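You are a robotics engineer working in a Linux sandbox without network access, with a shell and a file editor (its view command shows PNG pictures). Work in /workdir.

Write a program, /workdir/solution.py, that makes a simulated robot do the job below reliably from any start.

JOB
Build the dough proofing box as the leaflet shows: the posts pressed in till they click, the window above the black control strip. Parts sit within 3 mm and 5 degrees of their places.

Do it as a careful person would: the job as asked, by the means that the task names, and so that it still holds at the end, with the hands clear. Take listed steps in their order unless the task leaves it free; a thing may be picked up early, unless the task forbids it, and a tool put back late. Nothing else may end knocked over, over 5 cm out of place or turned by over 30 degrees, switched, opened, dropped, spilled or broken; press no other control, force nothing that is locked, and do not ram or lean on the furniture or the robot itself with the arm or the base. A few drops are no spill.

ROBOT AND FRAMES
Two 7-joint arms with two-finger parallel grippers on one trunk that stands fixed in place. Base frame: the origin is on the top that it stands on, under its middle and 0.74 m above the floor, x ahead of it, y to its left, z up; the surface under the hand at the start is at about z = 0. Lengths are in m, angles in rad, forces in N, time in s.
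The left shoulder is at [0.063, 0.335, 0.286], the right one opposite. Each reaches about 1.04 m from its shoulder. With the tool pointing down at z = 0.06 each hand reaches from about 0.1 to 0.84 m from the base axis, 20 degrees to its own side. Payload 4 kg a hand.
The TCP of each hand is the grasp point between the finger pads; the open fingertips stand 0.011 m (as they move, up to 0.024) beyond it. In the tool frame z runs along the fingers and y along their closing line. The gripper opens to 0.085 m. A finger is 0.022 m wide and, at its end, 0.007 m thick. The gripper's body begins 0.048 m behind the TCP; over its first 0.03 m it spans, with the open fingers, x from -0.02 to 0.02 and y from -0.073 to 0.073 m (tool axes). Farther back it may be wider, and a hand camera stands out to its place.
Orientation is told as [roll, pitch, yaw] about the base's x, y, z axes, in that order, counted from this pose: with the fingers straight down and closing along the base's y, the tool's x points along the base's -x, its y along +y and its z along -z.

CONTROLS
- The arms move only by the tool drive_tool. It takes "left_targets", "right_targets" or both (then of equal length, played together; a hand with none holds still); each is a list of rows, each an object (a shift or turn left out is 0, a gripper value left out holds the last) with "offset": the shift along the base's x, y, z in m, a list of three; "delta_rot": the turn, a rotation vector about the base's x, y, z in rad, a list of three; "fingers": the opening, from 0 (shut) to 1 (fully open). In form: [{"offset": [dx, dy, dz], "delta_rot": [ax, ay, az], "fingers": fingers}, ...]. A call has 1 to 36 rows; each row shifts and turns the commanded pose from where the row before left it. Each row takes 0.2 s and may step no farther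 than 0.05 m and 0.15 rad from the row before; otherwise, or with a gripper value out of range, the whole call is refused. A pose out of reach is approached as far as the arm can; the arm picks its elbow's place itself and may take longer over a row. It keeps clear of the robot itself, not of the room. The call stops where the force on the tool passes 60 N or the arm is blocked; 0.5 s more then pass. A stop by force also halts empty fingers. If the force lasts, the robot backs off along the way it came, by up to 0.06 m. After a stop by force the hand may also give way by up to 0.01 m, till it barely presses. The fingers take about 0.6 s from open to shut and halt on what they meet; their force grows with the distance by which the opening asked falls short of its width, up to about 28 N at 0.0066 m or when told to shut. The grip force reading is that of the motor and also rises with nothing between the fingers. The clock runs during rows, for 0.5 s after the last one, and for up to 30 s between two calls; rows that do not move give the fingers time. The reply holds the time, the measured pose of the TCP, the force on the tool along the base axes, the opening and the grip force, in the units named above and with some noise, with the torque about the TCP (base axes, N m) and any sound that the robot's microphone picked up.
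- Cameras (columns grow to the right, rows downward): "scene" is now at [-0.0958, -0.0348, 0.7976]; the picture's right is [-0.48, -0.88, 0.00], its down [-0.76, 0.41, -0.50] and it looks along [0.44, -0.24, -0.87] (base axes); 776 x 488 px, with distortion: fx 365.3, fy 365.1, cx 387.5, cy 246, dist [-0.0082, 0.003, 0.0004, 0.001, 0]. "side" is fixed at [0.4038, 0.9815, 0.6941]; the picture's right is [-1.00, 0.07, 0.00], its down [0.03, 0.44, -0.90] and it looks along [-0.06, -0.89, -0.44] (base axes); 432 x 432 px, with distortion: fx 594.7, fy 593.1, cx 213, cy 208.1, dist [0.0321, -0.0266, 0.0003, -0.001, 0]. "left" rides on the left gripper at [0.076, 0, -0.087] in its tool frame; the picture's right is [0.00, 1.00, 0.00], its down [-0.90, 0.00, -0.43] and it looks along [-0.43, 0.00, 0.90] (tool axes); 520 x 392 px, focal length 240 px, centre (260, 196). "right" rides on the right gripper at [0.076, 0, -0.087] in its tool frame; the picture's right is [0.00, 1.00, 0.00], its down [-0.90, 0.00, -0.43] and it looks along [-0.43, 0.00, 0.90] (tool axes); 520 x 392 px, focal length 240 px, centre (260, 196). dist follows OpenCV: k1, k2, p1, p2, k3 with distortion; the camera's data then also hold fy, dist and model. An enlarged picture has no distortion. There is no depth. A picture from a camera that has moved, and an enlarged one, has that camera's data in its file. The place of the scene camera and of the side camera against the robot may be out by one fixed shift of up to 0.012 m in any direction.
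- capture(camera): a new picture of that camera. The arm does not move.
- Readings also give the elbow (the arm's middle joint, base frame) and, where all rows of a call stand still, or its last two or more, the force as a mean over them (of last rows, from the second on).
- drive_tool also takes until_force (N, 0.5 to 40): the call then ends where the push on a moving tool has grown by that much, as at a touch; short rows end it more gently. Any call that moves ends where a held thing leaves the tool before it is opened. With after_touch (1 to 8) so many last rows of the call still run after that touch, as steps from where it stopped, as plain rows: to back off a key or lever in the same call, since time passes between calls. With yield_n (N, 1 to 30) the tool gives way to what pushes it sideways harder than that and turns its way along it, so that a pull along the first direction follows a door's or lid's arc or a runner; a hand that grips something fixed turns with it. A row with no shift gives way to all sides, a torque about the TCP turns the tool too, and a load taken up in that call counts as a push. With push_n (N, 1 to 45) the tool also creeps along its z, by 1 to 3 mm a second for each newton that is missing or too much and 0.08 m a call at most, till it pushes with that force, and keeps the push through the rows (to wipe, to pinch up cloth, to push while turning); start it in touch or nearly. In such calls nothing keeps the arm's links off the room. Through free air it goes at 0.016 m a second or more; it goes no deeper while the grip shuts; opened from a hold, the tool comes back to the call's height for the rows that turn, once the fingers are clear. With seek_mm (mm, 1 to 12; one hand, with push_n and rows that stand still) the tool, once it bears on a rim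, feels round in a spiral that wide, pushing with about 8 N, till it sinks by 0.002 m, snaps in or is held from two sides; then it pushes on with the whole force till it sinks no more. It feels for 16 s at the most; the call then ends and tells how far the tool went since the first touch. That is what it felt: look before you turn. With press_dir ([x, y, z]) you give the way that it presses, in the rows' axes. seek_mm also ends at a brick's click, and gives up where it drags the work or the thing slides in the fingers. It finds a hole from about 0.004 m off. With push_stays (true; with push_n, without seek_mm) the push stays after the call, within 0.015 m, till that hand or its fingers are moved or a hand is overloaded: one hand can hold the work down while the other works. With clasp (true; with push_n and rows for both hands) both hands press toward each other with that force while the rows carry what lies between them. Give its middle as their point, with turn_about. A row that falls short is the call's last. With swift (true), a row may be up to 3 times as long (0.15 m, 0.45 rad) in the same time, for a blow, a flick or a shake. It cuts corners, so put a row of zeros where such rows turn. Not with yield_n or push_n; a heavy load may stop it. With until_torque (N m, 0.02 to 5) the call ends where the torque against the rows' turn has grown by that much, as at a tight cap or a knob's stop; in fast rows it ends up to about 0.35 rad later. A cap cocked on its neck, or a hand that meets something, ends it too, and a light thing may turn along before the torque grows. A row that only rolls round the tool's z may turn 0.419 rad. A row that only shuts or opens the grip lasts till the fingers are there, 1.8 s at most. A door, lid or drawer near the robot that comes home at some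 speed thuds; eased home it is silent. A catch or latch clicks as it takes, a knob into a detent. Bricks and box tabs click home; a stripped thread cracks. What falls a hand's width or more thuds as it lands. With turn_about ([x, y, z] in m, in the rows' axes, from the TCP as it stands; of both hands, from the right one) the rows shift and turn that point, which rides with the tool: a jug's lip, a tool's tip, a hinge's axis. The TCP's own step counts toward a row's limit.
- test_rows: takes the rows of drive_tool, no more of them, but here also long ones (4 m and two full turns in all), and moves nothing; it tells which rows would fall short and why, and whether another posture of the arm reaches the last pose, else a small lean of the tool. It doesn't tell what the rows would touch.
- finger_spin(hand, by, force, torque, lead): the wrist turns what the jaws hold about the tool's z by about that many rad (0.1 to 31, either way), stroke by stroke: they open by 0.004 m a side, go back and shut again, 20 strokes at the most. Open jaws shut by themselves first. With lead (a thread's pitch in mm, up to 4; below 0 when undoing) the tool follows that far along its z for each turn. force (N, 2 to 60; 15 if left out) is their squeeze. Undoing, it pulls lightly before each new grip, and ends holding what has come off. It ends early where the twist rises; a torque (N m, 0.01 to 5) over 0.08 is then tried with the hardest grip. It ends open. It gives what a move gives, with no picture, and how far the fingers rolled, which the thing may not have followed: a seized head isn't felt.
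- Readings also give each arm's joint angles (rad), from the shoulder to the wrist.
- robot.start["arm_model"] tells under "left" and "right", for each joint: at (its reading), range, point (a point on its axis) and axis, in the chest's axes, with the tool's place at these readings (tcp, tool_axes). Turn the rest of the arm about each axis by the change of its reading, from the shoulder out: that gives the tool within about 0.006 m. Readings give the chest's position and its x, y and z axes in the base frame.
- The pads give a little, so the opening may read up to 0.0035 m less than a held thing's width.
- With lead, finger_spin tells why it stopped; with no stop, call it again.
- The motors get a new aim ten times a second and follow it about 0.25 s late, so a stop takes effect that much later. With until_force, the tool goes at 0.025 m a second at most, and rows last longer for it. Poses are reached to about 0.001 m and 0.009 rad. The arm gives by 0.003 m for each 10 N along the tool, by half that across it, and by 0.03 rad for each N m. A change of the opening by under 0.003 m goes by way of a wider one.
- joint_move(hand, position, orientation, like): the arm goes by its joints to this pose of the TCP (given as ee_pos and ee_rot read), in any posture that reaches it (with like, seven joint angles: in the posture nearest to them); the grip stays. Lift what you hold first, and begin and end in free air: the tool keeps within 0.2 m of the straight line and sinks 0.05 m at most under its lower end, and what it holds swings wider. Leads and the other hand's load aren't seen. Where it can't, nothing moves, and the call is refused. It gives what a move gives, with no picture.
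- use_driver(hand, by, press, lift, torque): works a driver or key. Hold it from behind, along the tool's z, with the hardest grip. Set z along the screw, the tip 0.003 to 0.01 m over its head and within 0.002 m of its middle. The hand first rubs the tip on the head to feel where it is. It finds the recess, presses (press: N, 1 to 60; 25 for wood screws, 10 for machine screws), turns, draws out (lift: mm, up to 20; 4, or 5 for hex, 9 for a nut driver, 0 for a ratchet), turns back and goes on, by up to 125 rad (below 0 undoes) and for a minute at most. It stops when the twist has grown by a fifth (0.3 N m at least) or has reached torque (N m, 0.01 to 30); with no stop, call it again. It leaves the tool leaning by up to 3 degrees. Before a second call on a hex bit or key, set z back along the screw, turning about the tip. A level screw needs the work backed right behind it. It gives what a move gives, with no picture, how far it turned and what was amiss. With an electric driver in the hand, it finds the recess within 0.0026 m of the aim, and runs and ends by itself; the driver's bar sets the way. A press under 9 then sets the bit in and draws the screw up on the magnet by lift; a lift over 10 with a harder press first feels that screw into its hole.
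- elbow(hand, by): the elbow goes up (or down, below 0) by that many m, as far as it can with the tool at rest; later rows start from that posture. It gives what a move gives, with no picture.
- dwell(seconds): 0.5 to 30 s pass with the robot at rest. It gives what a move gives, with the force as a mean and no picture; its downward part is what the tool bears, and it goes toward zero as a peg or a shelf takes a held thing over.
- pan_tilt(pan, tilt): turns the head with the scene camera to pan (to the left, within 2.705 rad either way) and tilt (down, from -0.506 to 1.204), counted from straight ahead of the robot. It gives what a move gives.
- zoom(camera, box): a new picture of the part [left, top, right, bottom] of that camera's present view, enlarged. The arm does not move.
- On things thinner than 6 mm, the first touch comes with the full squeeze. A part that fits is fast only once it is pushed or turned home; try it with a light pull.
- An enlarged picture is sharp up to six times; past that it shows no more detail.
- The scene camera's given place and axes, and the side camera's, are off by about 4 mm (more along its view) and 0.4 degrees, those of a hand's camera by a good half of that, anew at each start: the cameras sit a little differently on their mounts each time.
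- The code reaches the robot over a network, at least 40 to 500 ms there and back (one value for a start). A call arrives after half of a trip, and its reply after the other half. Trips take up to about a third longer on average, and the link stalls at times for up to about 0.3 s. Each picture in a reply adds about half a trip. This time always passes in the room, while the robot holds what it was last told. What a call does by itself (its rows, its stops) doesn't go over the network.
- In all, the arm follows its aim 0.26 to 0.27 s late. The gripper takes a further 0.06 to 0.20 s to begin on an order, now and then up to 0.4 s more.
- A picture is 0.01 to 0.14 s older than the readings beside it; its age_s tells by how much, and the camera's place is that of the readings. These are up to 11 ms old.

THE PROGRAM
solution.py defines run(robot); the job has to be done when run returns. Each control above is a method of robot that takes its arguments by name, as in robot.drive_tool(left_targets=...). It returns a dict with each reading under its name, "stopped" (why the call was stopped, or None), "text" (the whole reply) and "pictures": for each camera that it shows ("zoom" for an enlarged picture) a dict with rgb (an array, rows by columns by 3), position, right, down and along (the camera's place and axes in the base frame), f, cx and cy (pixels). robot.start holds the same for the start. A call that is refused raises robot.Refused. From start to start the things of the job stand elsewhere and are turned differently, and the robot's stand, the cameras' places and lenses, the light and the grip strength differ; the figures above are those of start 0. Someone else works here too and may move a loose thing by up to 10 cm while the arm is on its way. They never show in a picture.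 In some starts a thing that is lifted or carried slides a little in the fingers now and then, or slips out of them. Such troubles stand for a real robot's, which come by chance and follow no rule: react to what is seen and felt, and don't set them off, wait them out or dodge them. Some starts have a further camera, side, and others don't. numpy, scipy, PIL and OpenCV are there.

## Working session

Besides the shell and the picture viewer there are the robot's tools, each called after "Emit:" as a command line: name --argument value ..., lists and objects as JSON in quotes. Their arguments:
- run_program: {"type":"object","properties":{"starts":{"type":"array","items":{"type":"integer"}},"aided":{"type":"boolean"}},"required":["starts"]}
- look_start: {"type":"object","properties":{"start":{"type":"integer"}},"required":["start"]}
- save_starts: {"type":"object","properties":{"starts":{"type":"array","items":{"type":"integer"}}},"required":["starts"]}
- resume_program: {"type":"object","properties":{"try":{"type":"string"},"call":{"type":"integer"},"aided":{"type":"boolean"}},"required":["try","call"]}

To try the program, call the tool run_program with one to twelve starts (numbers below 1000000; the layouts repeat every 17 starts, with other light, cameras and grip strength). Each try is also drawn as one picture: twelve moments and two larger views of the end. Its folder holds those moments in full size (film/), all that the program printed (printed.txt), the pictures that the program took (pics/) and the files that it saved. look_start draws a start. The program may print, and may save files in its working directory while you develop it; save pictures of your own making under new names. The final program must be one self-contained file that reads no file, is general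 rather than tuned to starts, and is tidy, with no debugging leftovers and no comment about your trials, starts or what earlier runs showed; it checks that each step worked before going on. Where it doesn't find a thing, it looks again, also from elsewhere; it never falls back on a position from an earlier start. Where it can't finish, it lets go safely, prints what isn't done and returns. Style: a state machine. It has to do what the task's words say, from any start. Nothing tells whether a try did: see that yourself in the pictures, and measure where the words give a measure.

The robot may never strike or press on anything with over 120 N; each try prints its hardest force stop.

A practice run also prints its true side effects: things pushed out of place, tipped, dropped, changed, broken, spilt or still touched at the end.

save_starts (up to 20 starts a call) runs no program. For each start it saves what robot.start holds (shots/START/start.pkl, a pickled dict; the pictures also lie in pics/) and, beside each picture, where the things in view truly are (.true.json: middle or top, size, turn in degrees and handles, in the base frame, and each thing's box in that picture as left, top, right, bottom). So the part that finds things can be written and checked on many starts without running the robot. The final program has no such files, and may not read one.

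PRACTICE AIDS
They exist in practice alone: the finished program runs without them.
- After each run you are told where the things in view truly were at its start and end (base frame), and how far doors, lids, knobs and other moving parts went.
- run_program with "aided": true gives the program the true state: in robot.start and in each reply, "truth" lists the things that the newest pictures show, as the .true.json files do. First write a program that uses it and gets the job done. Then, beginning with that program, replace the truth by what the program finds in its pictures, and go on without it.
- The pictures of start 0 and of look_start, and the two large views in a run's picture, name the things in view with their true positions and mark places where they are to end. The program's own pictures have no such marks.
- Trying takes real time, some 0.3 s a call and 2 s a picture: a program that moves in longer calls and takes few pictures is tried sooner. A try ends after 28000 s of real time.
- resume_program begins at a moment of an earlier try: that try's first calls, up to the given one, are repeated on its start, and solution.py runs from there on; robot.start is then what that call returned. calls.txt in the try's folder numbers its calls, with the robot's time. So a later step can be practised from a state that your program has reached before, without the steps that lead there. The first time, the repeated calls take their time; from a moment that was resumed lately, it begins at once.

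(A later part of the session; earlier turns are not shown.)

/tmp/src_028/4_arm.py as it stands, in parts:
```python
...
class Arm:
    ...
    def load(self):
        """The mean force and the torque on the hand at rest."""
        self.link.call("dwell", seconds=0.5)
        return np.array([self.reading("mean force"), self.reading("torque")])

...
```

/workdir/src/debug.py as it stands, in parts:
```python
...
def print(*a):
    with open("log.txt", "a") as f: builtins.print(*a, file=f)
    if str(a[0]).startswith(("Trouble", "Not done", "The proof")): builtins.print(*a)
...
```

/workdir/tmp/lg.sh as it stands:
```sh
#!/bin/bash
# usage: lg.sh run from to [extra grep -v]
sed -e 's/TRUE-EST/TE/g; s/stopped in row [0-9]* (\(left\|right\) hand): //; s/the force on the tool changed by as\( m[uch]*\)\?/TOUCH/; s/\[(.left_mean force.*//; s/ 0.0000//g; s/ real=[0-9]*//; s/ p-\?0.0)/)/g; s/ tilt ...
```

View /workdir/runs/030_start63/film.png

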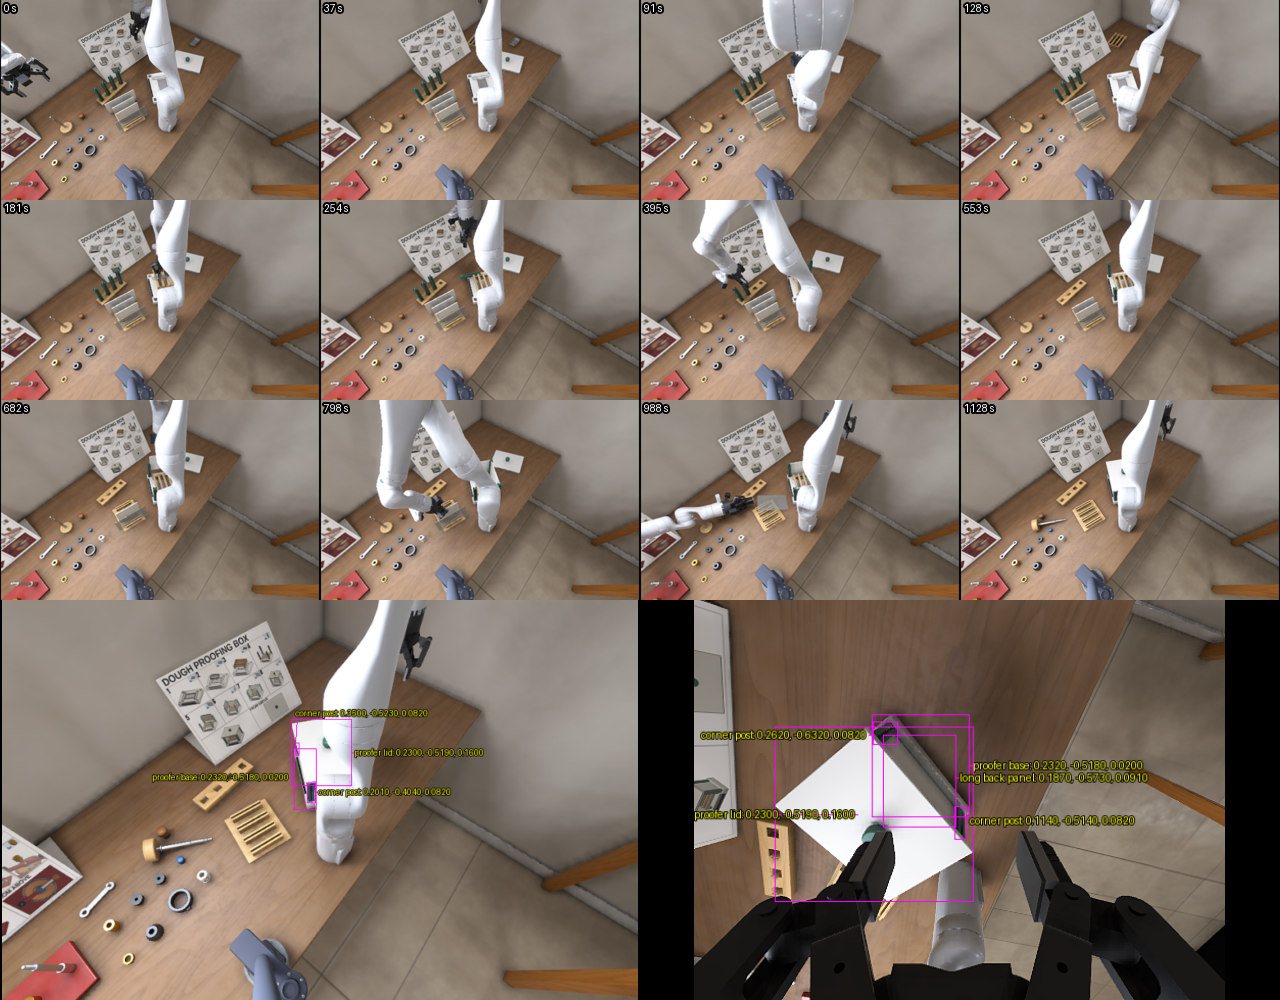

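```bash
cd /workdir; bash tmp/lg.sh 030_start63 268 425 "measure" | cut -c1-150; cat tmp/v.py; cat tmp/lib.py
```

```text
 #268 r (0.1877 -0.5735 0.1723 y-38.3) F [0.6, 0.2, 1.2] T [0.05, 0.02, -0.02] op 0.0 TOUCH 
 tamp True 0.1
 #270 find base 0.025 0.88 (0.2323 -0.5275 y143.0) TE(5.9 -7.4 0.5 y-1.0)
 placed back panel TE(0.6 0.2 -0.3 y0.5) fit 0.38/145 [ 2.2 -2.1 0.8 18.5]
 plan Fetch right cost 0.64 grip(0.0000 0.1060 y180.0) 
#270 t=556 APPROACH side panel 1
 #272 find panel stand 0.025 0.83 (0.2707 -0.2350 y-106.9) TE(-0.8 -1.0 0.0 y-0.1)
 #274 find panel stand 0.025 0.73 (0.2706 -0.2329 y-107.0) TE(1.2 -0.3 0.0 y-0.0)
 #276 r (0.2893 -0.2402 0.1132 y73.1 p0.2) F [0.4, 0.9, 0.4] T [0.02, 0.03, 0.02] op 0.0319 
 #280 r (0.2902 -0.2396 0.1143 y73.1 p-0.2) F [1.3, 0.6, 0.9] T [-0.02, -0.07, -0.02] op 0.0039 
#280 t=572 LIFT side panel 1
#281 t=574 CARRY side panel 1
 seat (-0.0950 0.0340 y-90.0) hand (0.3057 -0.5780 0.2891 y-128.3 p0.1)
#283 t=585 ALIGN side panel 1
 #285 hold 0.00 nominal TE(-0.5 0.3 -19.4 y0.3) fit TE(-1.2 0.3 -19.0 y0.3) p-0.2
 #287 r (0.3055 -0.5788 0.2748 y-128.4 p-0.1) F [-0.5, 0.9, 2.2] T [0.04, -0.04, -0.01] op 0.0039 TOUCH 
 #288 r (0.3051 -0.5779 0.2742 y-128.3) F [1.0, 1.6, -1.9] T [0.12, -0.08, 0.0] op 0.0039 TOUCH 
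 #289 hold 0.00 nominal TE(-0.1 0.1 -22.4 y0.3 tilt1) fit TE(-0.9 0.1 -22.1 y0.3 tilt1) p-0.2
 over seat 133.9 False
#289 t=591 RETRY side panel 1
 nudge [0. 0.] aim error [-0.7808 0.2578]
#293 t=596 ALIGN side panel 1
 #295 hold 0.00 nominal TE(0.1 -0.6 -21.6 y0.5) fit TE(-0.6 -0.6 -21.3 y0.5) p-0.2
 #297 r (0.3051 -0.5774 0.2618 y-128.5 p-0.1) F [-0.5, -0.7, -0.4] T [0.01, -0.01, 0.01] op 0.0039 
 #301 r (0.3049 -0.5780 0.2480 y-128.3) F [1.1, 2.0, 0.6] T [0.17, -0.15, 0.04] op 0.0039 
 #302 r (0.3050 -0.5773 0.2171 y-128.3 p-0.4) F [2.1, 2.0, 0.0] T [0.1, -0.11, -0.01] op 0.0039 
 #303 r (0.3060 -0.5779 0.1865 y-128.3 p-0.4) F [3.4, 4.8, 1.4] T [0.09, -0.03, -0.03] op 0.0039 
 #304 r (0.3057 -0.5776 0.1620 y-128.4 p-0.5) F [2.7, 4.8, 10.2] T [-0.01, 0.06, -0.04] op 0.0039 
 #305 r (0.3055 -0.5776 0.1620 y-128.3 p-0.2) F [1.0, 2.5, 1.3] T [0.05, 0.0, -0.01] op 0.0039 TOUCH 
 #306 hold 0.00 nominal TE(0.2 -0.0 -22.3 y0.3) fit TE(-0.5 -0.0 -22.0 y0.3) p-0.2
 over seat 21.7 False
#306 t=618 RETRY side panel 1
 nudge [2. 0.] aim error [-1.2076 -0.7918]
#310 t=626 ALIGN side panel 1
 #312 hold 0.00 nominal TE(0.2 0.0 -21.9 y0.3 tilt1) fit TE(-0.5 0.0 -21.5 y0.3 tilt1) p-0.2
 #314 r (0.3051 -0.5764 0.2601 y-128.3 p-0.3) F [-0.5, -0.5, -0.5] T [-0.11, 0.1, -0.01] op 0.0039 
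 #318 r (0.3056 -0.5758 0.2474 y-128.7 p0.1) F [-0.7, -0.3, -0.9] T [-0.01, -0.01, 0.06] op 0.0039 
 #319 r (0.3064 -0.5763 0.2175 y-128.2 p-0.4) F [-0.5, 0.0, -1.9] T [-0.01, -0.02, -0.01] op 0.0039 
 #320 r (0.3070 -0.5759 0.1868 y-128.2 p-0.4) F [0.4, -0.7, -1.1] T [0.0, -0.01, 0.0] op 0.0039 
 #321 r (0.3066 -0.5771 0.1620 y-128.7 p-0.3) F [-1.7, 0.1, 9.2] T [0.05, 0.05, 0.07] op 0.0039 
 #322 r (0.3067 -0.5771 0.1620 y-128.6 p-0.3) F [1.2, 0.5, 0.6] T [0.01, 0.02, 0.0] op 0.0039 TOUCH 
 #323 hold 0.00 nominal TE(-0.0 0.9 -22.2 y-0.4) fit TE(-0.8 0.9 -21.9 y-0.4) p-0.2
 over seat 21.7 False
#323 t=647 RETRY side panel 1
 nudge [-2. 0.] aim error [ 0.4886 -0.8608]
#327 t=655 ALIGN side panel 1
 #329 hold 0.00 nominal TE(-0.4 0.5 -21.9 y-0.3) fit TE(-1.2 0.5 -21.5 y-0.3) p-0.2
 #331 r (0.3049 -0.5793 0.2754 y-128.2) F [0.0, 0.6, -0.4] T [0.04, -0.05, -0.02] op 0.0039 TOUCH 
 #332 r (0.3053 -0.5779 0.2745 y-128.6 p-0.1) F [0.7, 1.3, -0.2] T [0.07, -0.07, -0.02] op 0.0039 TOUCH 
 #333 hold 0.00 nominal TE(-0.1 -0.1 -22.8 y-0.4) fit TE(-0.9 -0.1 -22.4 y-0.4) p-0.2
 over seat 134.2 False
#333 t=661 RETRY side panel 1
 nudge [-0.3 0. ] aim error [-2.0764 0.6807]
#337 t=667 ALIGN side panel 1
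 #339 hold 0.00 nominal TE(0.5 0.2 -22.6 y-0.4) fit TE(-0.3 0.2 -22.3 y-0.4) p-0.2
 #341 r (0.3061 -0.5778 0.2611 y-128.3 p-0.1) F [0.2, 0.4, -0.2] T [0.03, 0.01, -0.05] op 0.0039 
 #345 r (0.3048 -0.5773 0.2486 y-128.7 p-0.4) F [1.4, 2.0, 0.3] T [0.18, -0.18, 0.01] op 0.0039 
 #346 r (0.3044 -0.5774 0.2180 y-128.5 p-0.1) F [2.3, 1.6, 1.4] T [0.09, -0.11, 0.04] op 0.0039 
 #347 r (0.3053 -0.5778 0.1865 y-128.4 p-0.3) F [3.3, 3.9, 1.5] T [0.1, -0.12, 0.05] op 0.0039 
 #348 r (0.3060 -0.5778 0.1618 y-128.5 p-0.5) F [3.4, 4.9, 10.8] T [0.03, 0.05, -0.04] op 0.0039 
 #349 r (0.3056 -0.5777 0.1619 y-128.5 p-0.3) F [2.1, 3.2, 0.4] T [0.12, -0.04, -0.05] op 0.0039 TOUCH 
 #350 hold 0.00 nominal TE(-0.3 0.1 -22.2 y-0.5) fit TE(-1.0 0.1 -21.8 y-0.5) p-0.2
 over seat 21.6 False
#350 t=689 RETRY side panel 1
 nudge [1.4 0. ] aim error [-2.4751 0.0692]
#354 t=696 ALIGN side panel 1
 #356 hold 0.00 nominal TE(0.8 0.1 -22.4 y0.5) fit TE(0.0 0.1 -22.1 y0.5) p-0.2
 #358 r (0.3068 -0.5779 0.2621 y-128.5 p-0.3) F [-0.9, -0.6, -0.4] T [-0.07, 0.13, 0.0] op 0.0039 
 #362 r (0.3048 -0.5757 0.2473 y-128.9 p-0.3) F [-0.2, -0.2, 0.2] T [-0.06, -0.01, 0.04] op 0.0039 
 #363 r (0.3054 -0.5775 0.2160 y-128.4 p-0.1) F [0.6, 0.5, -0.1] T [-0.04, 0.02, 0.0] op 0.0039 
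 #364 r (0.3055 -0.5774 0.1878 y-128.9 p-0.1) F [0.5, -0.6, -0.8] T [0.01, 0.01, -0.04] op 0.0039 
 #365 r (0.3068 -0.5774 0.1619 y-128.6 p-0.5) F [-0.2, 0.6, 0.7] T [0.01, 0.04, -0.02] op 0.0039 TOUCH 
 #366 hold 0.00 nominal TE(-0.3 0.3 -22.2 y-0.4) fit TE(-1.1 0.3 -21.9 y-0.4) p-0.2
 over seat 21.6 False
#366 t=716 RETRY side panel 1
Trouble: the side panel 1 won't go in
#370 t=723 RECOVER side panel 1
 #372 find base 0.025 0.83 (0.2298 -0.5258 y141.4) TE(3.1 -7.5 0.5 y-0.4)
#372 t=726 SET_DOWN side panel 1
#373 t=731 SQUARE_UP side panel 1
 #374 r (-0.0412 -0.6317 0.1277 y-89.9 p-0.4) F [-0.4, -1.0, 0.4] T [0.02, -0.02, 0.02] op 0.0039 TOUCH 
#374 t=736 LIFT side panel 1
#375 t=738 CARRY side panel 1
 seat (-0.0950 0.0340 y90.0) hand (0.3051 -0.5777 0.3103 y51.1 p-0.6)
#376 t=746 ALIGN side panel 1
 #378 hold 0.00 nominal TE(-0.4 0.2 -21.6 y-0.1) fit TE(-1.2 0.1 0.1 y-0.1) p-0.2
 #380 r (0.3049 -0.5775 0.2829 y51.5 p-0.1) F [0.0, 0.7, -0.5] T [-0.01, -0.01, 0.01] op 0.0039 
 #384 r (0.3060 -0.5771 0.2702 y51.4) F [-0.5, 0.2, -0.1] T [0.01, 0.0, 0.0] op 0.0039 
 #385 r (0.3060 -0.5784 0.2379 y51.5 p-0.6) F [-1.0, 0.2, -0.7] T [0.0, 0.0, 0.01] op 0.0039 
 #386 r (0.3053 -0.5772 0.2084 y51.4) F [0.6, -0.1, -0.6] T [0.02, -0.01, 0.02] op 0.0039 
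 #387 r (0.3058 -0.5783 0.1784 y51.4 p-0.1) F [0.2, 0.3, -1.4] T [0.0, 0.0, 0.01] op 0.0039 
 #388 r (0.3055 -0.5788 0.1618 y51.4 p-0.4) F [-0.9, -0.3, 0.3] T [0.0, -0.01, -0.03] op 0.0039 TOUCH 
 over seat 0.1 False
 #389 r (0.3055 -0.5788 0.1618 y51.4 p-0.4) F [0.6, -0.6, 0.1] T [-0.02, -0.03, -0.03] op 0.032 
#389 t=771 TAMP side panel 1
 #391 r (0.3054 -0.5787 0.2036 y51.4 p-0.4) F [-0.3, 0.3, -0.3] T [0.01, -0.01, 0.01] op 0.0 
 #392 r (0.3061 -0.5789 0.1724 y51.4 p-0.4) F [0.2, -0.1, 1.8] T [0.01, -0.01, 0.01] op 0.0 TOUCH 
 tamp True -0.0
 #394 find base 0.025 0.86 (0.2322 -0.5159 y140.0) TE(-1.2 1.7 0.5 y1.0)
 placed side panel 1 TE(0.1 -0.5 -0.3 y-0.4) fit 0.94/239 [-1.2 3. 0.5 24.6]
 plan Fetch right cost 4.11 grip(-0.0150 0.1096 y180.0 p25.8) 
#394 t=782 APPROACH side panel 2
 #396 find panel stand 0.025 0.76 (0.2706 -0.2328 y-105.5) TE(1.3 -0.2 0.0 y-1.5)
 #398 find panel stand 0.025 0.77 (0.2703 -0.2347 y-108.3) TE(-0.5 -0.5 0.0 y1.3)
 #400 r (0.2538 -0.2132 0.1183 y72.8 p25.5) F [0.9, 0.3, -0.4] T [0.01, -0.04, -0.01] op 0.0321 
 #404 r (0.2537 -0.2130 0.1171 y73.3 p25.7) F [0.0, -0.4, -0.6] T [-0.01, -0.04, 0.0] op 0.0042 
#404 t=798 LIFT side panel 2
#405 t=800 CARRY side panel 2
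 seat (0.0950 0.0340 y-90.0) hand (0.1473 -0.4705 0.2921 y-128.4 p25.8)
#407 t=810 ALIGN side panel 2
 #409 hold 0.00 nominal TE(0.0 -0.3 -10.8 y-0.6 tilt2) fit TE(-0.2 -0.3 -11.3 y-0.6 tilt2) p-0.1
 #411 r (0.1470 -0.4723 0.2672 y-128.9 p25.7) F [-1.0, -0.1, 0.2] T [-0.03, 0.03, 0.01] op 0.0042 TOUCH 
 #412 r (0.1465 -0.4727 0.2671 y-128.8 p25.7) F [0.4, -0.1, 0.2] T [-0.03, 0.07, 0.02] op 0.0042 TOUCH 
 #413 hold 0.00 nominal TE(-0.6 -0.4 -10.7 y-0.1 tilt2) fit TE(-0.8 -0.4 -11.2 y-0.1 tilt2) p-0.1
 over seat 124.0 False
#413 t=816 RETRY side panel 2
 nudge [1.7 0. ] aim error [-0.2905 0.817 ]
#417 t=822 ALIGN side panel 2
 #419 hold 0.00 nominal TE(-0.9 0.6 -9.5 y-0.1 tilt2) fit TE(-1.1 0.6 -10.0 y-0.1 tilt2) p-0.1
 #421 r (0.1487 -0.4695 0.2645 y-128.6 p25.6) F [0.2, 0.6, 0.1] T [0.0, -0.03, 0.01] op 0.0042 TOUCH 
 #422 r (0.1491 -0.4696 0.2505 y-128.7 p25.9) F [0.0, 1.0, -1.2] T [0.07, -0.04, -0.02] op 0.0042 
 #423 r (0.1482 -0.4696 0.2199 y-128.6 p26.1) F [1.4, 1.9, -0.5] T [0.21, -0.18, -0.07] op 0.0042 
 #424 r (0.1488 -0.4706 0.1900 y-128.5 p25.9) F [1.8, 2.2, 0.1] T [0.26, -0.19, 0.01] op 0.0042 
 #425 r (0.1475 -0.4706 0.1598 y-128.5 p25.8) F [1.7, 1.2, -0.2] T [0.15, -0.18, -0.02] op 0.0042 
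"""v.py scale cols run:call ... : views with the models drawn"""
exec(open('/workdir/tmp/lib.py').read())
ims=[]
for f in sys.argv[3:]:
    s=load(f); canvas(s,float(sys.argv[1]),False); p=s.part
    if p and (p.holder in s.w.where or p.holder in s.b.arms): edges(s,p.kind.edges,s.w.pose(p),0)
    ims.append(s.img)
tile(ims,int(sys.argv[2]))
import sys,pickle,time,glob,copy,os
exec(''.join(open(f).read() for f in sorted(glob.glob('/workdir/src/[1-9]_*.py'))))
np.set_printoptions(precision=3,suppress=True,linewidth=200)
NAMES = {"base": "proofer base", "pan": "water pan", "rack": "slatted rack", "lid": "proofer lid", "post stand": "post stand", "panel stand": "panel stand",
         "post": "corner post", "back panel": "long back panel", "side panel": "short side panel", "window": "clear window panel"}
def fmt(p):
    s = station(p); return "(%.4f %.4f %.4f y%.1f p%.1f)" % (*s[:3], np.degrees(s[3]), np.degrees(s[4]))
def versus(T,name, pose, h):
    L = [t for t in T if t["name"] == NAMES[name.rstrip(" 1234")]]
    if not L: return ""
    c = apply(pose, (0, 0, h / 2)); t = min(L, key=lambda t: np.linalg.norm(c - t["centre"]))
    e = (np.array(t["centre"]) - c) @ pose[:3, :3] * 1e3
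    return " T-E(%.1f %.1f %.1f y%.1f tilt%d)" % (*e, wrap(t["yaw"] - np.degrees(station(pose)[3]), 90), t["tilt"])
class S: pass
def load(f):
    if not os.path.exists(f): f=sorted(glob.glob('/workdir/runs/'+f.replace(':','*/v')+'*.pkl'))[0]
    d=pickle.load(open(f,'rb')); s=S(); s.d=d; s.f=f
    d['shot']['rgb']=cv2.imdecode(d['shot']['rgb'],1)
    rb=S(); rb.start={**d['readings'],'arm_model':d['model'],'pictures':{}}
    s.b=b=Builder(rb); w=s.w=b.world; w.where=d['where']; w.leaflets=d['leaflets']
    for p,(h,o) in zip(w.parts,d['parts']): p.holder,p.offset=h,o
    b.eyes.mounts[d['camera']]=d['mount']; s.v=b.eyes.view(d['camera'],d['shot'],d.get('close',False)); s.T=d['truth']
    s.part=([p for p in w.parts if p.name==d['part']] or [None])[0]
    if s.part: b.todo=w.parts[w.parts.index(s.part):]
    return s
def canvas(s,k=2,mask=True):
    img=np.clip(s.v.rgb[:,:,::-1],0,255).astype('u1'); s.k=k
    img=cv2.resize(img,None,fx=k,fy=k,interpolation=cv2.INTER_CUBIC)
    if mask:
        c,_=cv2.findContours(cv2.resize(s.v.hidden,None,fx=k,fy=k,interpolation=cv2.INTER_NEAREST),cv2.RETR_LIST,cv2.CHAIN_APPROX_SIMPLE); cv2.drawContours(img,c,-1,(255,0,255),1)
    cv2.putText(img,'/'.join(s.f.split('/')[-2:])[:-4],(3,14),0,0.5,(0,0,255),1); s.img=img; return img
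def dots(s,pix,col,r=1):
    for p in pix:
        if np.isfinite(p).all() and np.abs(p).max()<9999: cv2.circle(s.img,tuple(np.round((p*s.k-0.5)*16).astype(int)),int(r*16),col,-1,cv2.LINE_AA,4)
def edges(s,model,pose,reach=0.003,screens=()):
    E=Edges(*map(np.concatenate,zip(*model(apply(inverse(pose),s.v.eye)))))
    dots(s,s.v.project(apply(pose,E.point)),(0,255,0),0.8)
    if reach: dots(s,trace(s.v,model,pose,reach,screens)[1],(0,0,255),0.8)
def wire(s,b,col=(255,128,0)):
    P=s.v.project(apply(b.pose,grid(both(1),both(1),both(1))*b.half))*s.k
    for i in range(8):
        for k in(1,2,4):
            if not i&k: cv2.line(s.img,tuple(np.clip(P[i],-9999,9999).astype(int)),tuple(np.clip(P[i|k],-9999,9999).astype(int)),col,1)
def tile(ims,cols,out='/workdir/tmp/a.png'):
    H=max(i.shape[0] for i in ims); W=max(i.shape[1] for i in ims); M=np.zeros(((len(ims)+cols-1)//cols*H,cols*W,3),np.uint8)
    for k,i in enumerate(ims): r,c=divmod(k,cols); M[r*H:r*H+i.shape[0],c*W:c*W+i.shape[1]]=i
    cv2.imwrite(out,M)
def tpose(s,name):
    L=[t for t in s.T if t['name']==NAMES[name]]
    return L and frame(*L[0]['centre'][:2],0,np.radians(L[0]['yaw']))
```

```bash
cd /workdir; ls -la --time-style=full-iso tmp/e[0-9].py tmp/x*.py | cut -c24-; for f in tmp/e[1-8].py; do echo "== $f"; head -c 420 $f; echo; done; cat tmp/tp.py
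```

```text
t  242 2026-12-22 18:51:51.725153013 +0000 tmp/e1.py
t  817 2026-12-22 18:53:55.698525594 +0000 tmp/e2.py
t 2119 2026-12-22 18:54:48.177145089 +0000 tmp/e3.py
t 1333 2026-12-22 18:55:15.725143852 +0000 tmp/e4.py
t  861 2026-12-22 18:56:59.077139210 +0000 tmp/e5.py
t 1146 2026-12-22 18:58:16.629135727 +0000 tmp/e6.py
t  580 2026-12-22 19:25:00.556853518 +0000 tmp/e7.py
t  988 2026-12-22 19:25:27.728852298 +0000 tmp/e8.py
t  883 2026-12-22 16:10:38.815141957 +0000 tmp/x1.py
t 3223 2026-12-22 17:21:09.278739147 +0000 tmp/x2.py
t  647 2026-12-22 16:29:29.377077165 +0000 tmp/xc.py
== tmp/e1.py
exec(open('/workdir/tmp/lib.py').read())
ims=[]
for f in sys.argv[1:]:
    s=load(f); canvas(s,1.5,False); p=s.part
    pose=s.w.where['base']@p.seats[0]
    edges(s,p.kind.edges,pose,0.003,s.w.screens(p.name)); ims.append(s.img)
tile(ims,2)

== tmp/e2.py
exec(open('/workdir/tmp/lib.py').read())
from multiprocessing import Pool
import collections
def one(f):
    s=load(f); w=s.w; th=s.part.holder
    if th not in w.where: return
    l=w.where[th]; ok=w.track(th,s.v); r=w.measure(th,s.v)
    return th,round(r.weakest,2),round(r.support,2),int(r.count),ok,f.split('start')[1][:7],round(gap(l,w.where[th])[0]*1e3,1),round(gap(l,w.where[th])[1],3)
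F=sorted(glob.glob('/workd
== tmp/e3.py
exec(open('/workdir/tmp/lib.py').read())
def mk(inset,tin):
  def pe(eye):
    straight = np.array([*(np.array(PAN_SIZE[:2]) / 2 - PAN_ROUNDING), 0]); edges = []
    for angle in np.radians(np.arange(0, 360, 30)):
        side, along = np.round(frame(yaw=angle)[:3, :2].T, 6)
        middle = straight * np.sign(side) + PAN_ROUNDING * side + [0, 0, PAN_SIZE[2] - 0.0003]
        inner = (eye - middle) @ side > 0
       
== tmp/e4.py
exec(open('/workdir/tmp/lib.py').read())
from multiprocessing import Pool
def one(f):
    s=load(f); w=s.w; part=s.part
    if not s.d['close'] or part.kind in PANELS: return
    hand=s.b.arms[part.holder].pose; pose=w.pose(part); out=[]
    for yaw,roll in ((1e-5,1e-5),(0.005,0.005)):
        prior=(0.001,0.0003,0.002,0.05 if part.kind is LID else yaw,0.005,roll)
        fits=[fit([s.v],part.kind.edges,lambda v,_: f
== tmp/e5.py
exec(open('/workdir/tmp/lib.py').read())
for f in ['028_start35:376','028_start35:399','028_start56:078','028_start56:192','028_start47:425','028_start43:332','028_start46:245','028_start54:096']:
    s=load(f); p=s.part; p.grip=inverse(p.offset); t=time.time(); r=s.w.track_held(p,s.v); q=s.w.pose(p)
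    print(f,r,versus(s.T,p.name,q,p.kind.size[2]),'tilt %.0f'%np.degrees(tilt(q)),'%.1fs'%(time.time()-t))
s=load('028
== tmp/e6.py
exec(open('/workdir/tmp/st.py').read())
R=[]
for f in sorted(glob.glob('/workdir/runs/028*/s*_carry.pk')):
    b,_=undump(open(f,'rb').read(),None); w=b.world; part,arm=b.part,b.arm
    cost,index,_=least(b.planner.seatings(arm,part,part.grip[None]))
    if np.isinf(cost): continue
    b.place=w.free_seats(part)[index]; b.nudge=np.zeros(2)
    goal=raised(b.hand_at_seat(),max(part.kind.entry+0.034,0.1)-b.place[2,3])

== tmp/e7.py
exec(open('/workdir/tmp/lib.py').read())
ims=[]
for f in sys.argv[1:]:
    s=load(f); part=s.part; hand=s.b.arms[part.holder].pose; print(f)
    R=[]
    for drop in np.arange(-0.012,0.03,0.004):
        r=fit([s.v],part.kind.edges,lambda v,_: frame(z=-drop)@hand@frame(*v)@part.offset,(0.001,0.0003,0.002,0.005,0.005,0.005),(0.003,0.0015,0.0008)); R.append(r)
        print('  %.0f %.2f w%.2f %d/%d'%(drop*1e3,r.support
== tmp/e8.py
exec(open('/workdir/tmp/lib.py').read())
from multiprocessing import Pool
def one(f):
    s=load(f); w=s.w; p=s.part
    if not s.d['close'] or p.kind in PANELS: return
    p.grip=g=inverse(p.offset); r=w.track_held(p,s.v); q=w.pose(p)
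    t=min([t for t in s.T if t['name']==NAMES[p.name.rstrip(' 1234')]] or [None],key=lambda t: t and np.linalg.norm(apply(q,(0,0,p.kind.size[2]/2))-t['centre']))
    if not t: return
 
"""planner on random fallen poses: tp.py partname runs n"""
exec(open('/workdir/tmp/lib.py').read())
name=sys.argv[1]; rng=np.random.default_rng(1)
for r in sys.argv[2].split(','):
    F=sorted(glob.glob('/workdir/runs/%s/v*_pan_approach*'%r))
    if not F: continue
    s=load(F[0]); b,w=s.b,s.w
    for part in w.parts:
        if part.name.replace(' ','')==name: break
        w.where.pop(part.name,None); part.offset=w.free_seats(part)[0]; part.holder='base'
    P=b.planner; kind=part.kind; b.eyes.calibrated={'left','right'}
    for a in b.arms.values(): P.at_rest[a.side]=[padded(x,0.017) for x in a.body_at(P.parking(a))]
    A,B=w.pose(part)[:2,3],w.where['base'][:2,3]; out=[]
    for k in range(int(sys.argv[3])):
        for _ in range(500):
            xy=A+(B-A)*rng.uniform(0,1)+rng.normal(0,0.08,2)
            pose=kind.laid_flat(frame(*xy,0,rng.uniform(-np.pi,np.pi),0,1.5*kind.clicks)@inverse(kind.centre))
            if room_left(w.solids(part)+w.room()+[a.links()[0] for a in b.arms.values()],beads(solid(kind,np.eye(4)),0.01),pose[None])[0]>0.001 and w.on_table(pose[:3,3]): break
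        w.set_loose(part,pose); t0=time.time(); p=P.take(part,pose); o='%s%.0f'%(type(p).__name__[0],p.cost)
        if p.arm: o+=p.arm.side[0]
        if len(sys.argv)>4: print(np.round(xy,2),'yaw %.0f'%np.degrees(np.arctan2(pose[1,0],pose[0,0])),o,'base',np.round(B,2),'room %.3f'%room_left(w.solids(part)+w.room(),beads(solid(kind,np.eye(4)),0.01),pose[None])[0])
        if p.cost>30: d=P.drag(part); o+='/D%.0f'%d.cost+('(%.2f)'%np.linalg.norm(d.shift) if d.arm else '')
        if p.arm and P.seatings(p.arm,part,p.grip[None]).min()>HAND_OVER:
            w.where.pop(part.name); part.holder,part.grip,part.offset=p.arm.side,p.grip,inverse(p.grip); m=P.meeting(part); o+='/M%.0f'%m.cost
        out.append(o+' %.0fs'%(time.time()-t0))
    print(r,' | '.join(out),flush=True)
```

```bash
cd /workdir; cat tmp/x2.py; cat tmp/x1.py; ls runs | sed 's/_start.*//' | uniq -c | tr '\n' ' '; sed -i 's/kind.clicks/kind.slender/' tmp/tp.py
```

```text
def say(*a): builtins.print(*a)
def tr(b, name="short", tag="", pic=True):
    if pic: b.eyes.look("scene", [block(frame(*b.arm.pose[:2, 3]), (0.22, 0.22, 0.15))])
    t = min([t for t in D.truth if name in t["name"]] or [None], key=lambda t: np.linalg.norm(np.array(t["centre"]) - b.arm.pose[:3, 3]) if t else 0)
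    a = b.arm
    say(tag, t and (t["centre"], t["yaw"], t["tilt"], t["foot_top_z"]), "| hand", np.round(station(a.pose), 4), "op", a.reading("opening"), "F", b.link.readings.get(a.side + "_mean force", a.reading("wrist_force")), str(b.link.readings.get("stopped"))[24:60])
    return t
def rx(a): return rigid((0, 0, 0), (a, 0, 0))
def tip_pose(point, lean, opening, flip):
    """Hinge frame: the leading finger's outer tip corner at the point; wrist leaning to +y."""
    return rigid(point, (-lean, 0, 0)) @ frame(0, opening / 2 + 0.006, finger_length(opening), flip)
def main(robot, b):
    B = b.arm; A = b.other(B); W = SHORT_PANEL; op = 0.0; PUSH = 4
    H = frame(0.499, -0.441, 0, np.radians(181)) @ frame(y=-W / 2)
    def st(tag, pic=False):
        tr(b, tag=tag, pic=pic)
    def sweep(th, lean, W=W): return H @ tip_pose(rx(th)[:3, :3] @ [0, W, 0.0005], lean, op, fb)
    fb = min((0, np.pi), key=lambda f: B.rate(station(H @ tip_pose((0, W, 0), 0, op, f))[None], b.fixed(B), 0.1)[0])
    opts = [H @ frame(0, -0.014, 0, az) @ tip_pose((0, 0, 0), -beta, 0, f) for az in (-0.6, 0, 0.6) for beta in (0.5, 0.65, 0.8) for f in (0, np.pi)]
    c = A.rate(station(np.array(opts)), b.world.room() + A.links()[:1] + b.world.solids(b.part), 0.1); say(c)
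    if robot is None: return
    b.park(B)
    pa = opts[np.argmin(c)]
    b.travel(A, raised(pa, 0.04), 0)
    A.move(raised(pa, 0.018)); A.move(raised(pa, -0.006), until_force=3, pace=0.05); say("A touch", (A.pose - pa)[:3, 3], A.reading("opening"))
    A.move(raised(A.pose, -0.001))
    pb = sweep(0, 0, W + 0.008)
    b.travel(B, raised(pb, 0.03), op)
    B.move(raised(pb, 0.006)); B.settle(raised(pb, 0.004))
    B.move(raised(pb, -0.004), until_force=2, pace=0.05); st("touch %.4f" % pb[2, 3])
    z = B.pose[2, 3] + 0.0008
    B.settle(raised(B.pose, 0.0008))
    B.move(raised(frame(*(-0.04 * H[:3, 1])) @ pb, z - pb[2, 3]), until_force=4, pace=0.05); st("pushed", True)
    H = frame(*(B.pose - sweep(0, 0))[:3, 3]) @ H
    last = (0, 0)
    for th, lean in [(.08, 0), (.25, 0), (.45, 0), (.65, .1), (.85, .2), (1.0, .3), (1.15, .45), (1.33, .72)]:
        fix = B.pose[:3, 3] - sweep(*last)[:3, 3]
        leg = [station(frame(*fix) @ sweep(*(np.array(last) + (np.array([th, lean]) - last) * s))) for s in (0.25, 0.5, 0.75, 1)]
        mid = (th + last[0]) / 2
        B.drive([leg], pace=0.2, push_n=PUSH, press_dir=(-H[:3, :3] @ [0, np.cos(mid), np.sin(mid)]).tolist(), push_stays=True)
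        last = (th, lean); tr(b, tag="%.0f fix %s" % (np.degrees(th), np.round(fix @ H[:3, :3] * 1e3, 1)), pic=th in (.25, .65, 1.0, 1.33))
    dump(b, "experiment")
    B.set_fingers(0.036); b.link.call("dwell", seconds=1); tr(b, tag="drop")
    grip = H @ rx(1.2) @ frame(y=W - 0.008) @ rx(-np.pi / 2) @ frame(yaw=fb)
    B.move(grip, pace=0.2); tr(b, tag="around")
    B.set_fingers(0); B.move(raised(B.pose, 0.04), pace=0.3); tr(b, tag="lift")
def main(robot, b):
    w = b.world; st = b.choose
    while st.__name__ != "carry": st = st()
    arm, part = b.arm, b.part
    place = frame(0.54, -0.44, 0, 0)
    place = min((place @ frame(yaw=y) for y in (np.pi / 2, -np.pi / 2)), key=lambda p: arm.rate(station(p @ inverse(part.offset))[None], b.fixed(arm), 0.1)[0])
    b.travel(arm, raised(place @ inverse(part.offset), 0.02))
    arm.move(raised(arm.pose, -0.03), pace=0.1, until_force=3)
    foot = w.pose(part); turn = frame(*foot[:3, 3]) @ rigid((0, 0, 0), (0, -0.7, 0)) @ inverse(frame(*foot[:3, 3]))
    arm.move(raised(turn @ arm.pose, 0.002), pace=0.5)
    arm.set_fingers(0.085); arm.move(arm.pose @ frame(z=0.08), pace=0.5)
    part.holder = "none"
    b.travel(arm, b.vantage(arm, place[:3, 3], 0.3)[1]); b.eyes.look(arm.side)
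    builtins.print([t for t in D.truth if "short" in t["name"]]); dump(b, "experiment")
      1 002       1 004       1 005       1 006       3 008       4 009       4 010      12 011      12 012      12 013       1 014       1 015       1 016       1 017       1 018       1 019       1 020       1 021       1 022       1 023       1 024       1 025       1 026       1 027      12 028       8 029       6 030 
```

```bash
cd /workdir; cat > /tmp/q.py <<'E'
import json,glob,numpy as np
for s in range(17):
    T={}
    for k in (s,s+17,s+34):
      for f in glob.glob('/workdir/shots/%d/pics/*.true.json'%k):
        d=json.load(open(f)); d=d if isinstance(d,list) else d.get('things',d)
        for t in d: T[(t['name'],round(t['centre'][0],1) if t['name']=='corner post' else 0)]=t
      if T: break
    mine=('proofer','water pan','slatted','post','panel','leaflet')
    st={n[0]:t for n,t in T.items() if n[0] in('post stand','panel stand','proofer base','proofer lid')}
    e=max(st[n]['centre'][1] for n in st if 'stand' in n)
    o=sorted([(round(t['centre'][1]-e,2),n[0][:14],t['foot_top_z'][1],round(t['centre'][0],2)) for n,t in T.items() if not any(m in n[0] for m in mine)])
    print(s,*['%s(%.2f %.2f %d)'%(n.split()[-1][:1]+n[:2],*t['centre'][:2],t['yaw']) for n,t in sorted(st.items())],o[0][:3],[x for x in o if x[2]>0.06][:1])
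E
python3 /tmp/q.py
```

```text
0 spa(0.27 0.00 -108) spo(0.44 0.11 -103) bpr(0.26 -0.25 158) lpr(0.21 -0.54 170) (0.14, 'crank knob', 0.041) []
1 spa(0.27 0.25 -90) spo(0.45 0.24 -75) bpr(0.31 -0.05 127) lpr(0.27 -0.32 7) (0.2, 'crank knob', 0.041) []Traceback (most recent call last):
  File "/tmp/q.py", line 11, in <module>
    e=max(st[n]['centre'][1] for n in st if 'stand' in n)
ValueError: max() iterable argument is empty
```

```bash
cd /workdir; ls shots | tr '\n' ' '; sed -i 's/^    e=max/    if sum("stand" in n for n in st)<2: print(s,list(st)); continue\n    e=max/; s/      if T: break/      pass/' /tmp/q.py; python3 /tmp/q.py
```

```text
0 1 10 11 12 13 14 15 16 17 18 19 2 20 21 22 23 24 25 26 27 28 29 3 30 31 32 33 4 5 6 7 8 9 0 spa(0.27 0.00 -108) spo(0.44 0.11 -103) bpr(0.26 -0.25 158) lpr(0.21 -0.54 170) (0.14, 'crank knob', 0.041) []
1 spa(0.27 0.25 -90) spo(0.45 0.24 -75) bpr(0.31 -0.05 127) lpr(0.27 -0.32 7) (0.2, 'crank knob', 0.041) []
2 spa(0.34 0.42 -81) spo(0.50 0.41 -89) bpr(0.28 0.22 -179) lpr(0.22 -0.08 -137) (0.23, 'crank knob', 0.041) [(0.32, 'spindle', 0.164, 0.48)]
3 spa(0.34 0.28 -73) spo(0.49 0.30 -92) bpr(0.31 0.02 8) lpr(0.29 -0.26 33) (0.15, 'crank knob', 0.041) [(0.24, 'spindle', 0.164, 0.48)]
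4 ['proofer base', 'proofer lid', 'post stand']
5 spa(0.35 0.28 -90) spo(0.48 0.31 -94) bpr(0.36 -0.02 -118) lpr(0.34 -0.32 16) (0.14, 'crank knob', 0.041) [(0.24, 'spindle', 0.164, 0.48)]
6 ['proofer base', 'proofer lid', 'post stand']
7 ['proofer base', 'proofer lid', 'post stand']
8 spa(0.27 0.25 -123) spo(0.44 0.22 -95) bpr(0.22 -0.03 -8) lpr(0.27 -0.33 -168) (0.2, 'crank knob', 0.041) [(0.29, 'spindle', 0.164, 0.48)]
9 spa(0.31 0.08 -89) spo(0.47 0.10 -93) bpr(0.38 -0.24 -88) lpr(0.22 -0.54 1) (0.15, 'crank knob', 0.041) []
10 ['proofer base', 'proofer lid', 'post stand']
11 spa(0.31 0.06 -121) spo(0.49 0.02 -86) bpr(0.28 -0.24 -152) lpr(0.22 -0.51 -178) (0.19, 'crank knob', 0.041) []
12 ['proofer base', 'proofer lid']
13 spa(0.26 0.22 -96) spo(0.43 0.24 -95) bpr(0.41 -0.05 176) lpr(0.29 -0.32 -164) (0.21, 'crank knob', 0.041) [(0.3, 'spindle', 0.164, 0.48)]
14 ['proofer base', 'proofer lid']
15 spa(0.32 0.16 -59) spo(0.49 0.17 -97) bpr(0.35 -0.11 -72) lpr(0.26 -0.39 -4) (0.18, 'crank knob', 0.041) []
16 spa(0.23 0.07 -88) spo(0.43 0.08 -83) bpr(0.29 -0.20 106) lpr(0.23 -0.52 150) (0.17, 'crank knob', 0.041) []
```

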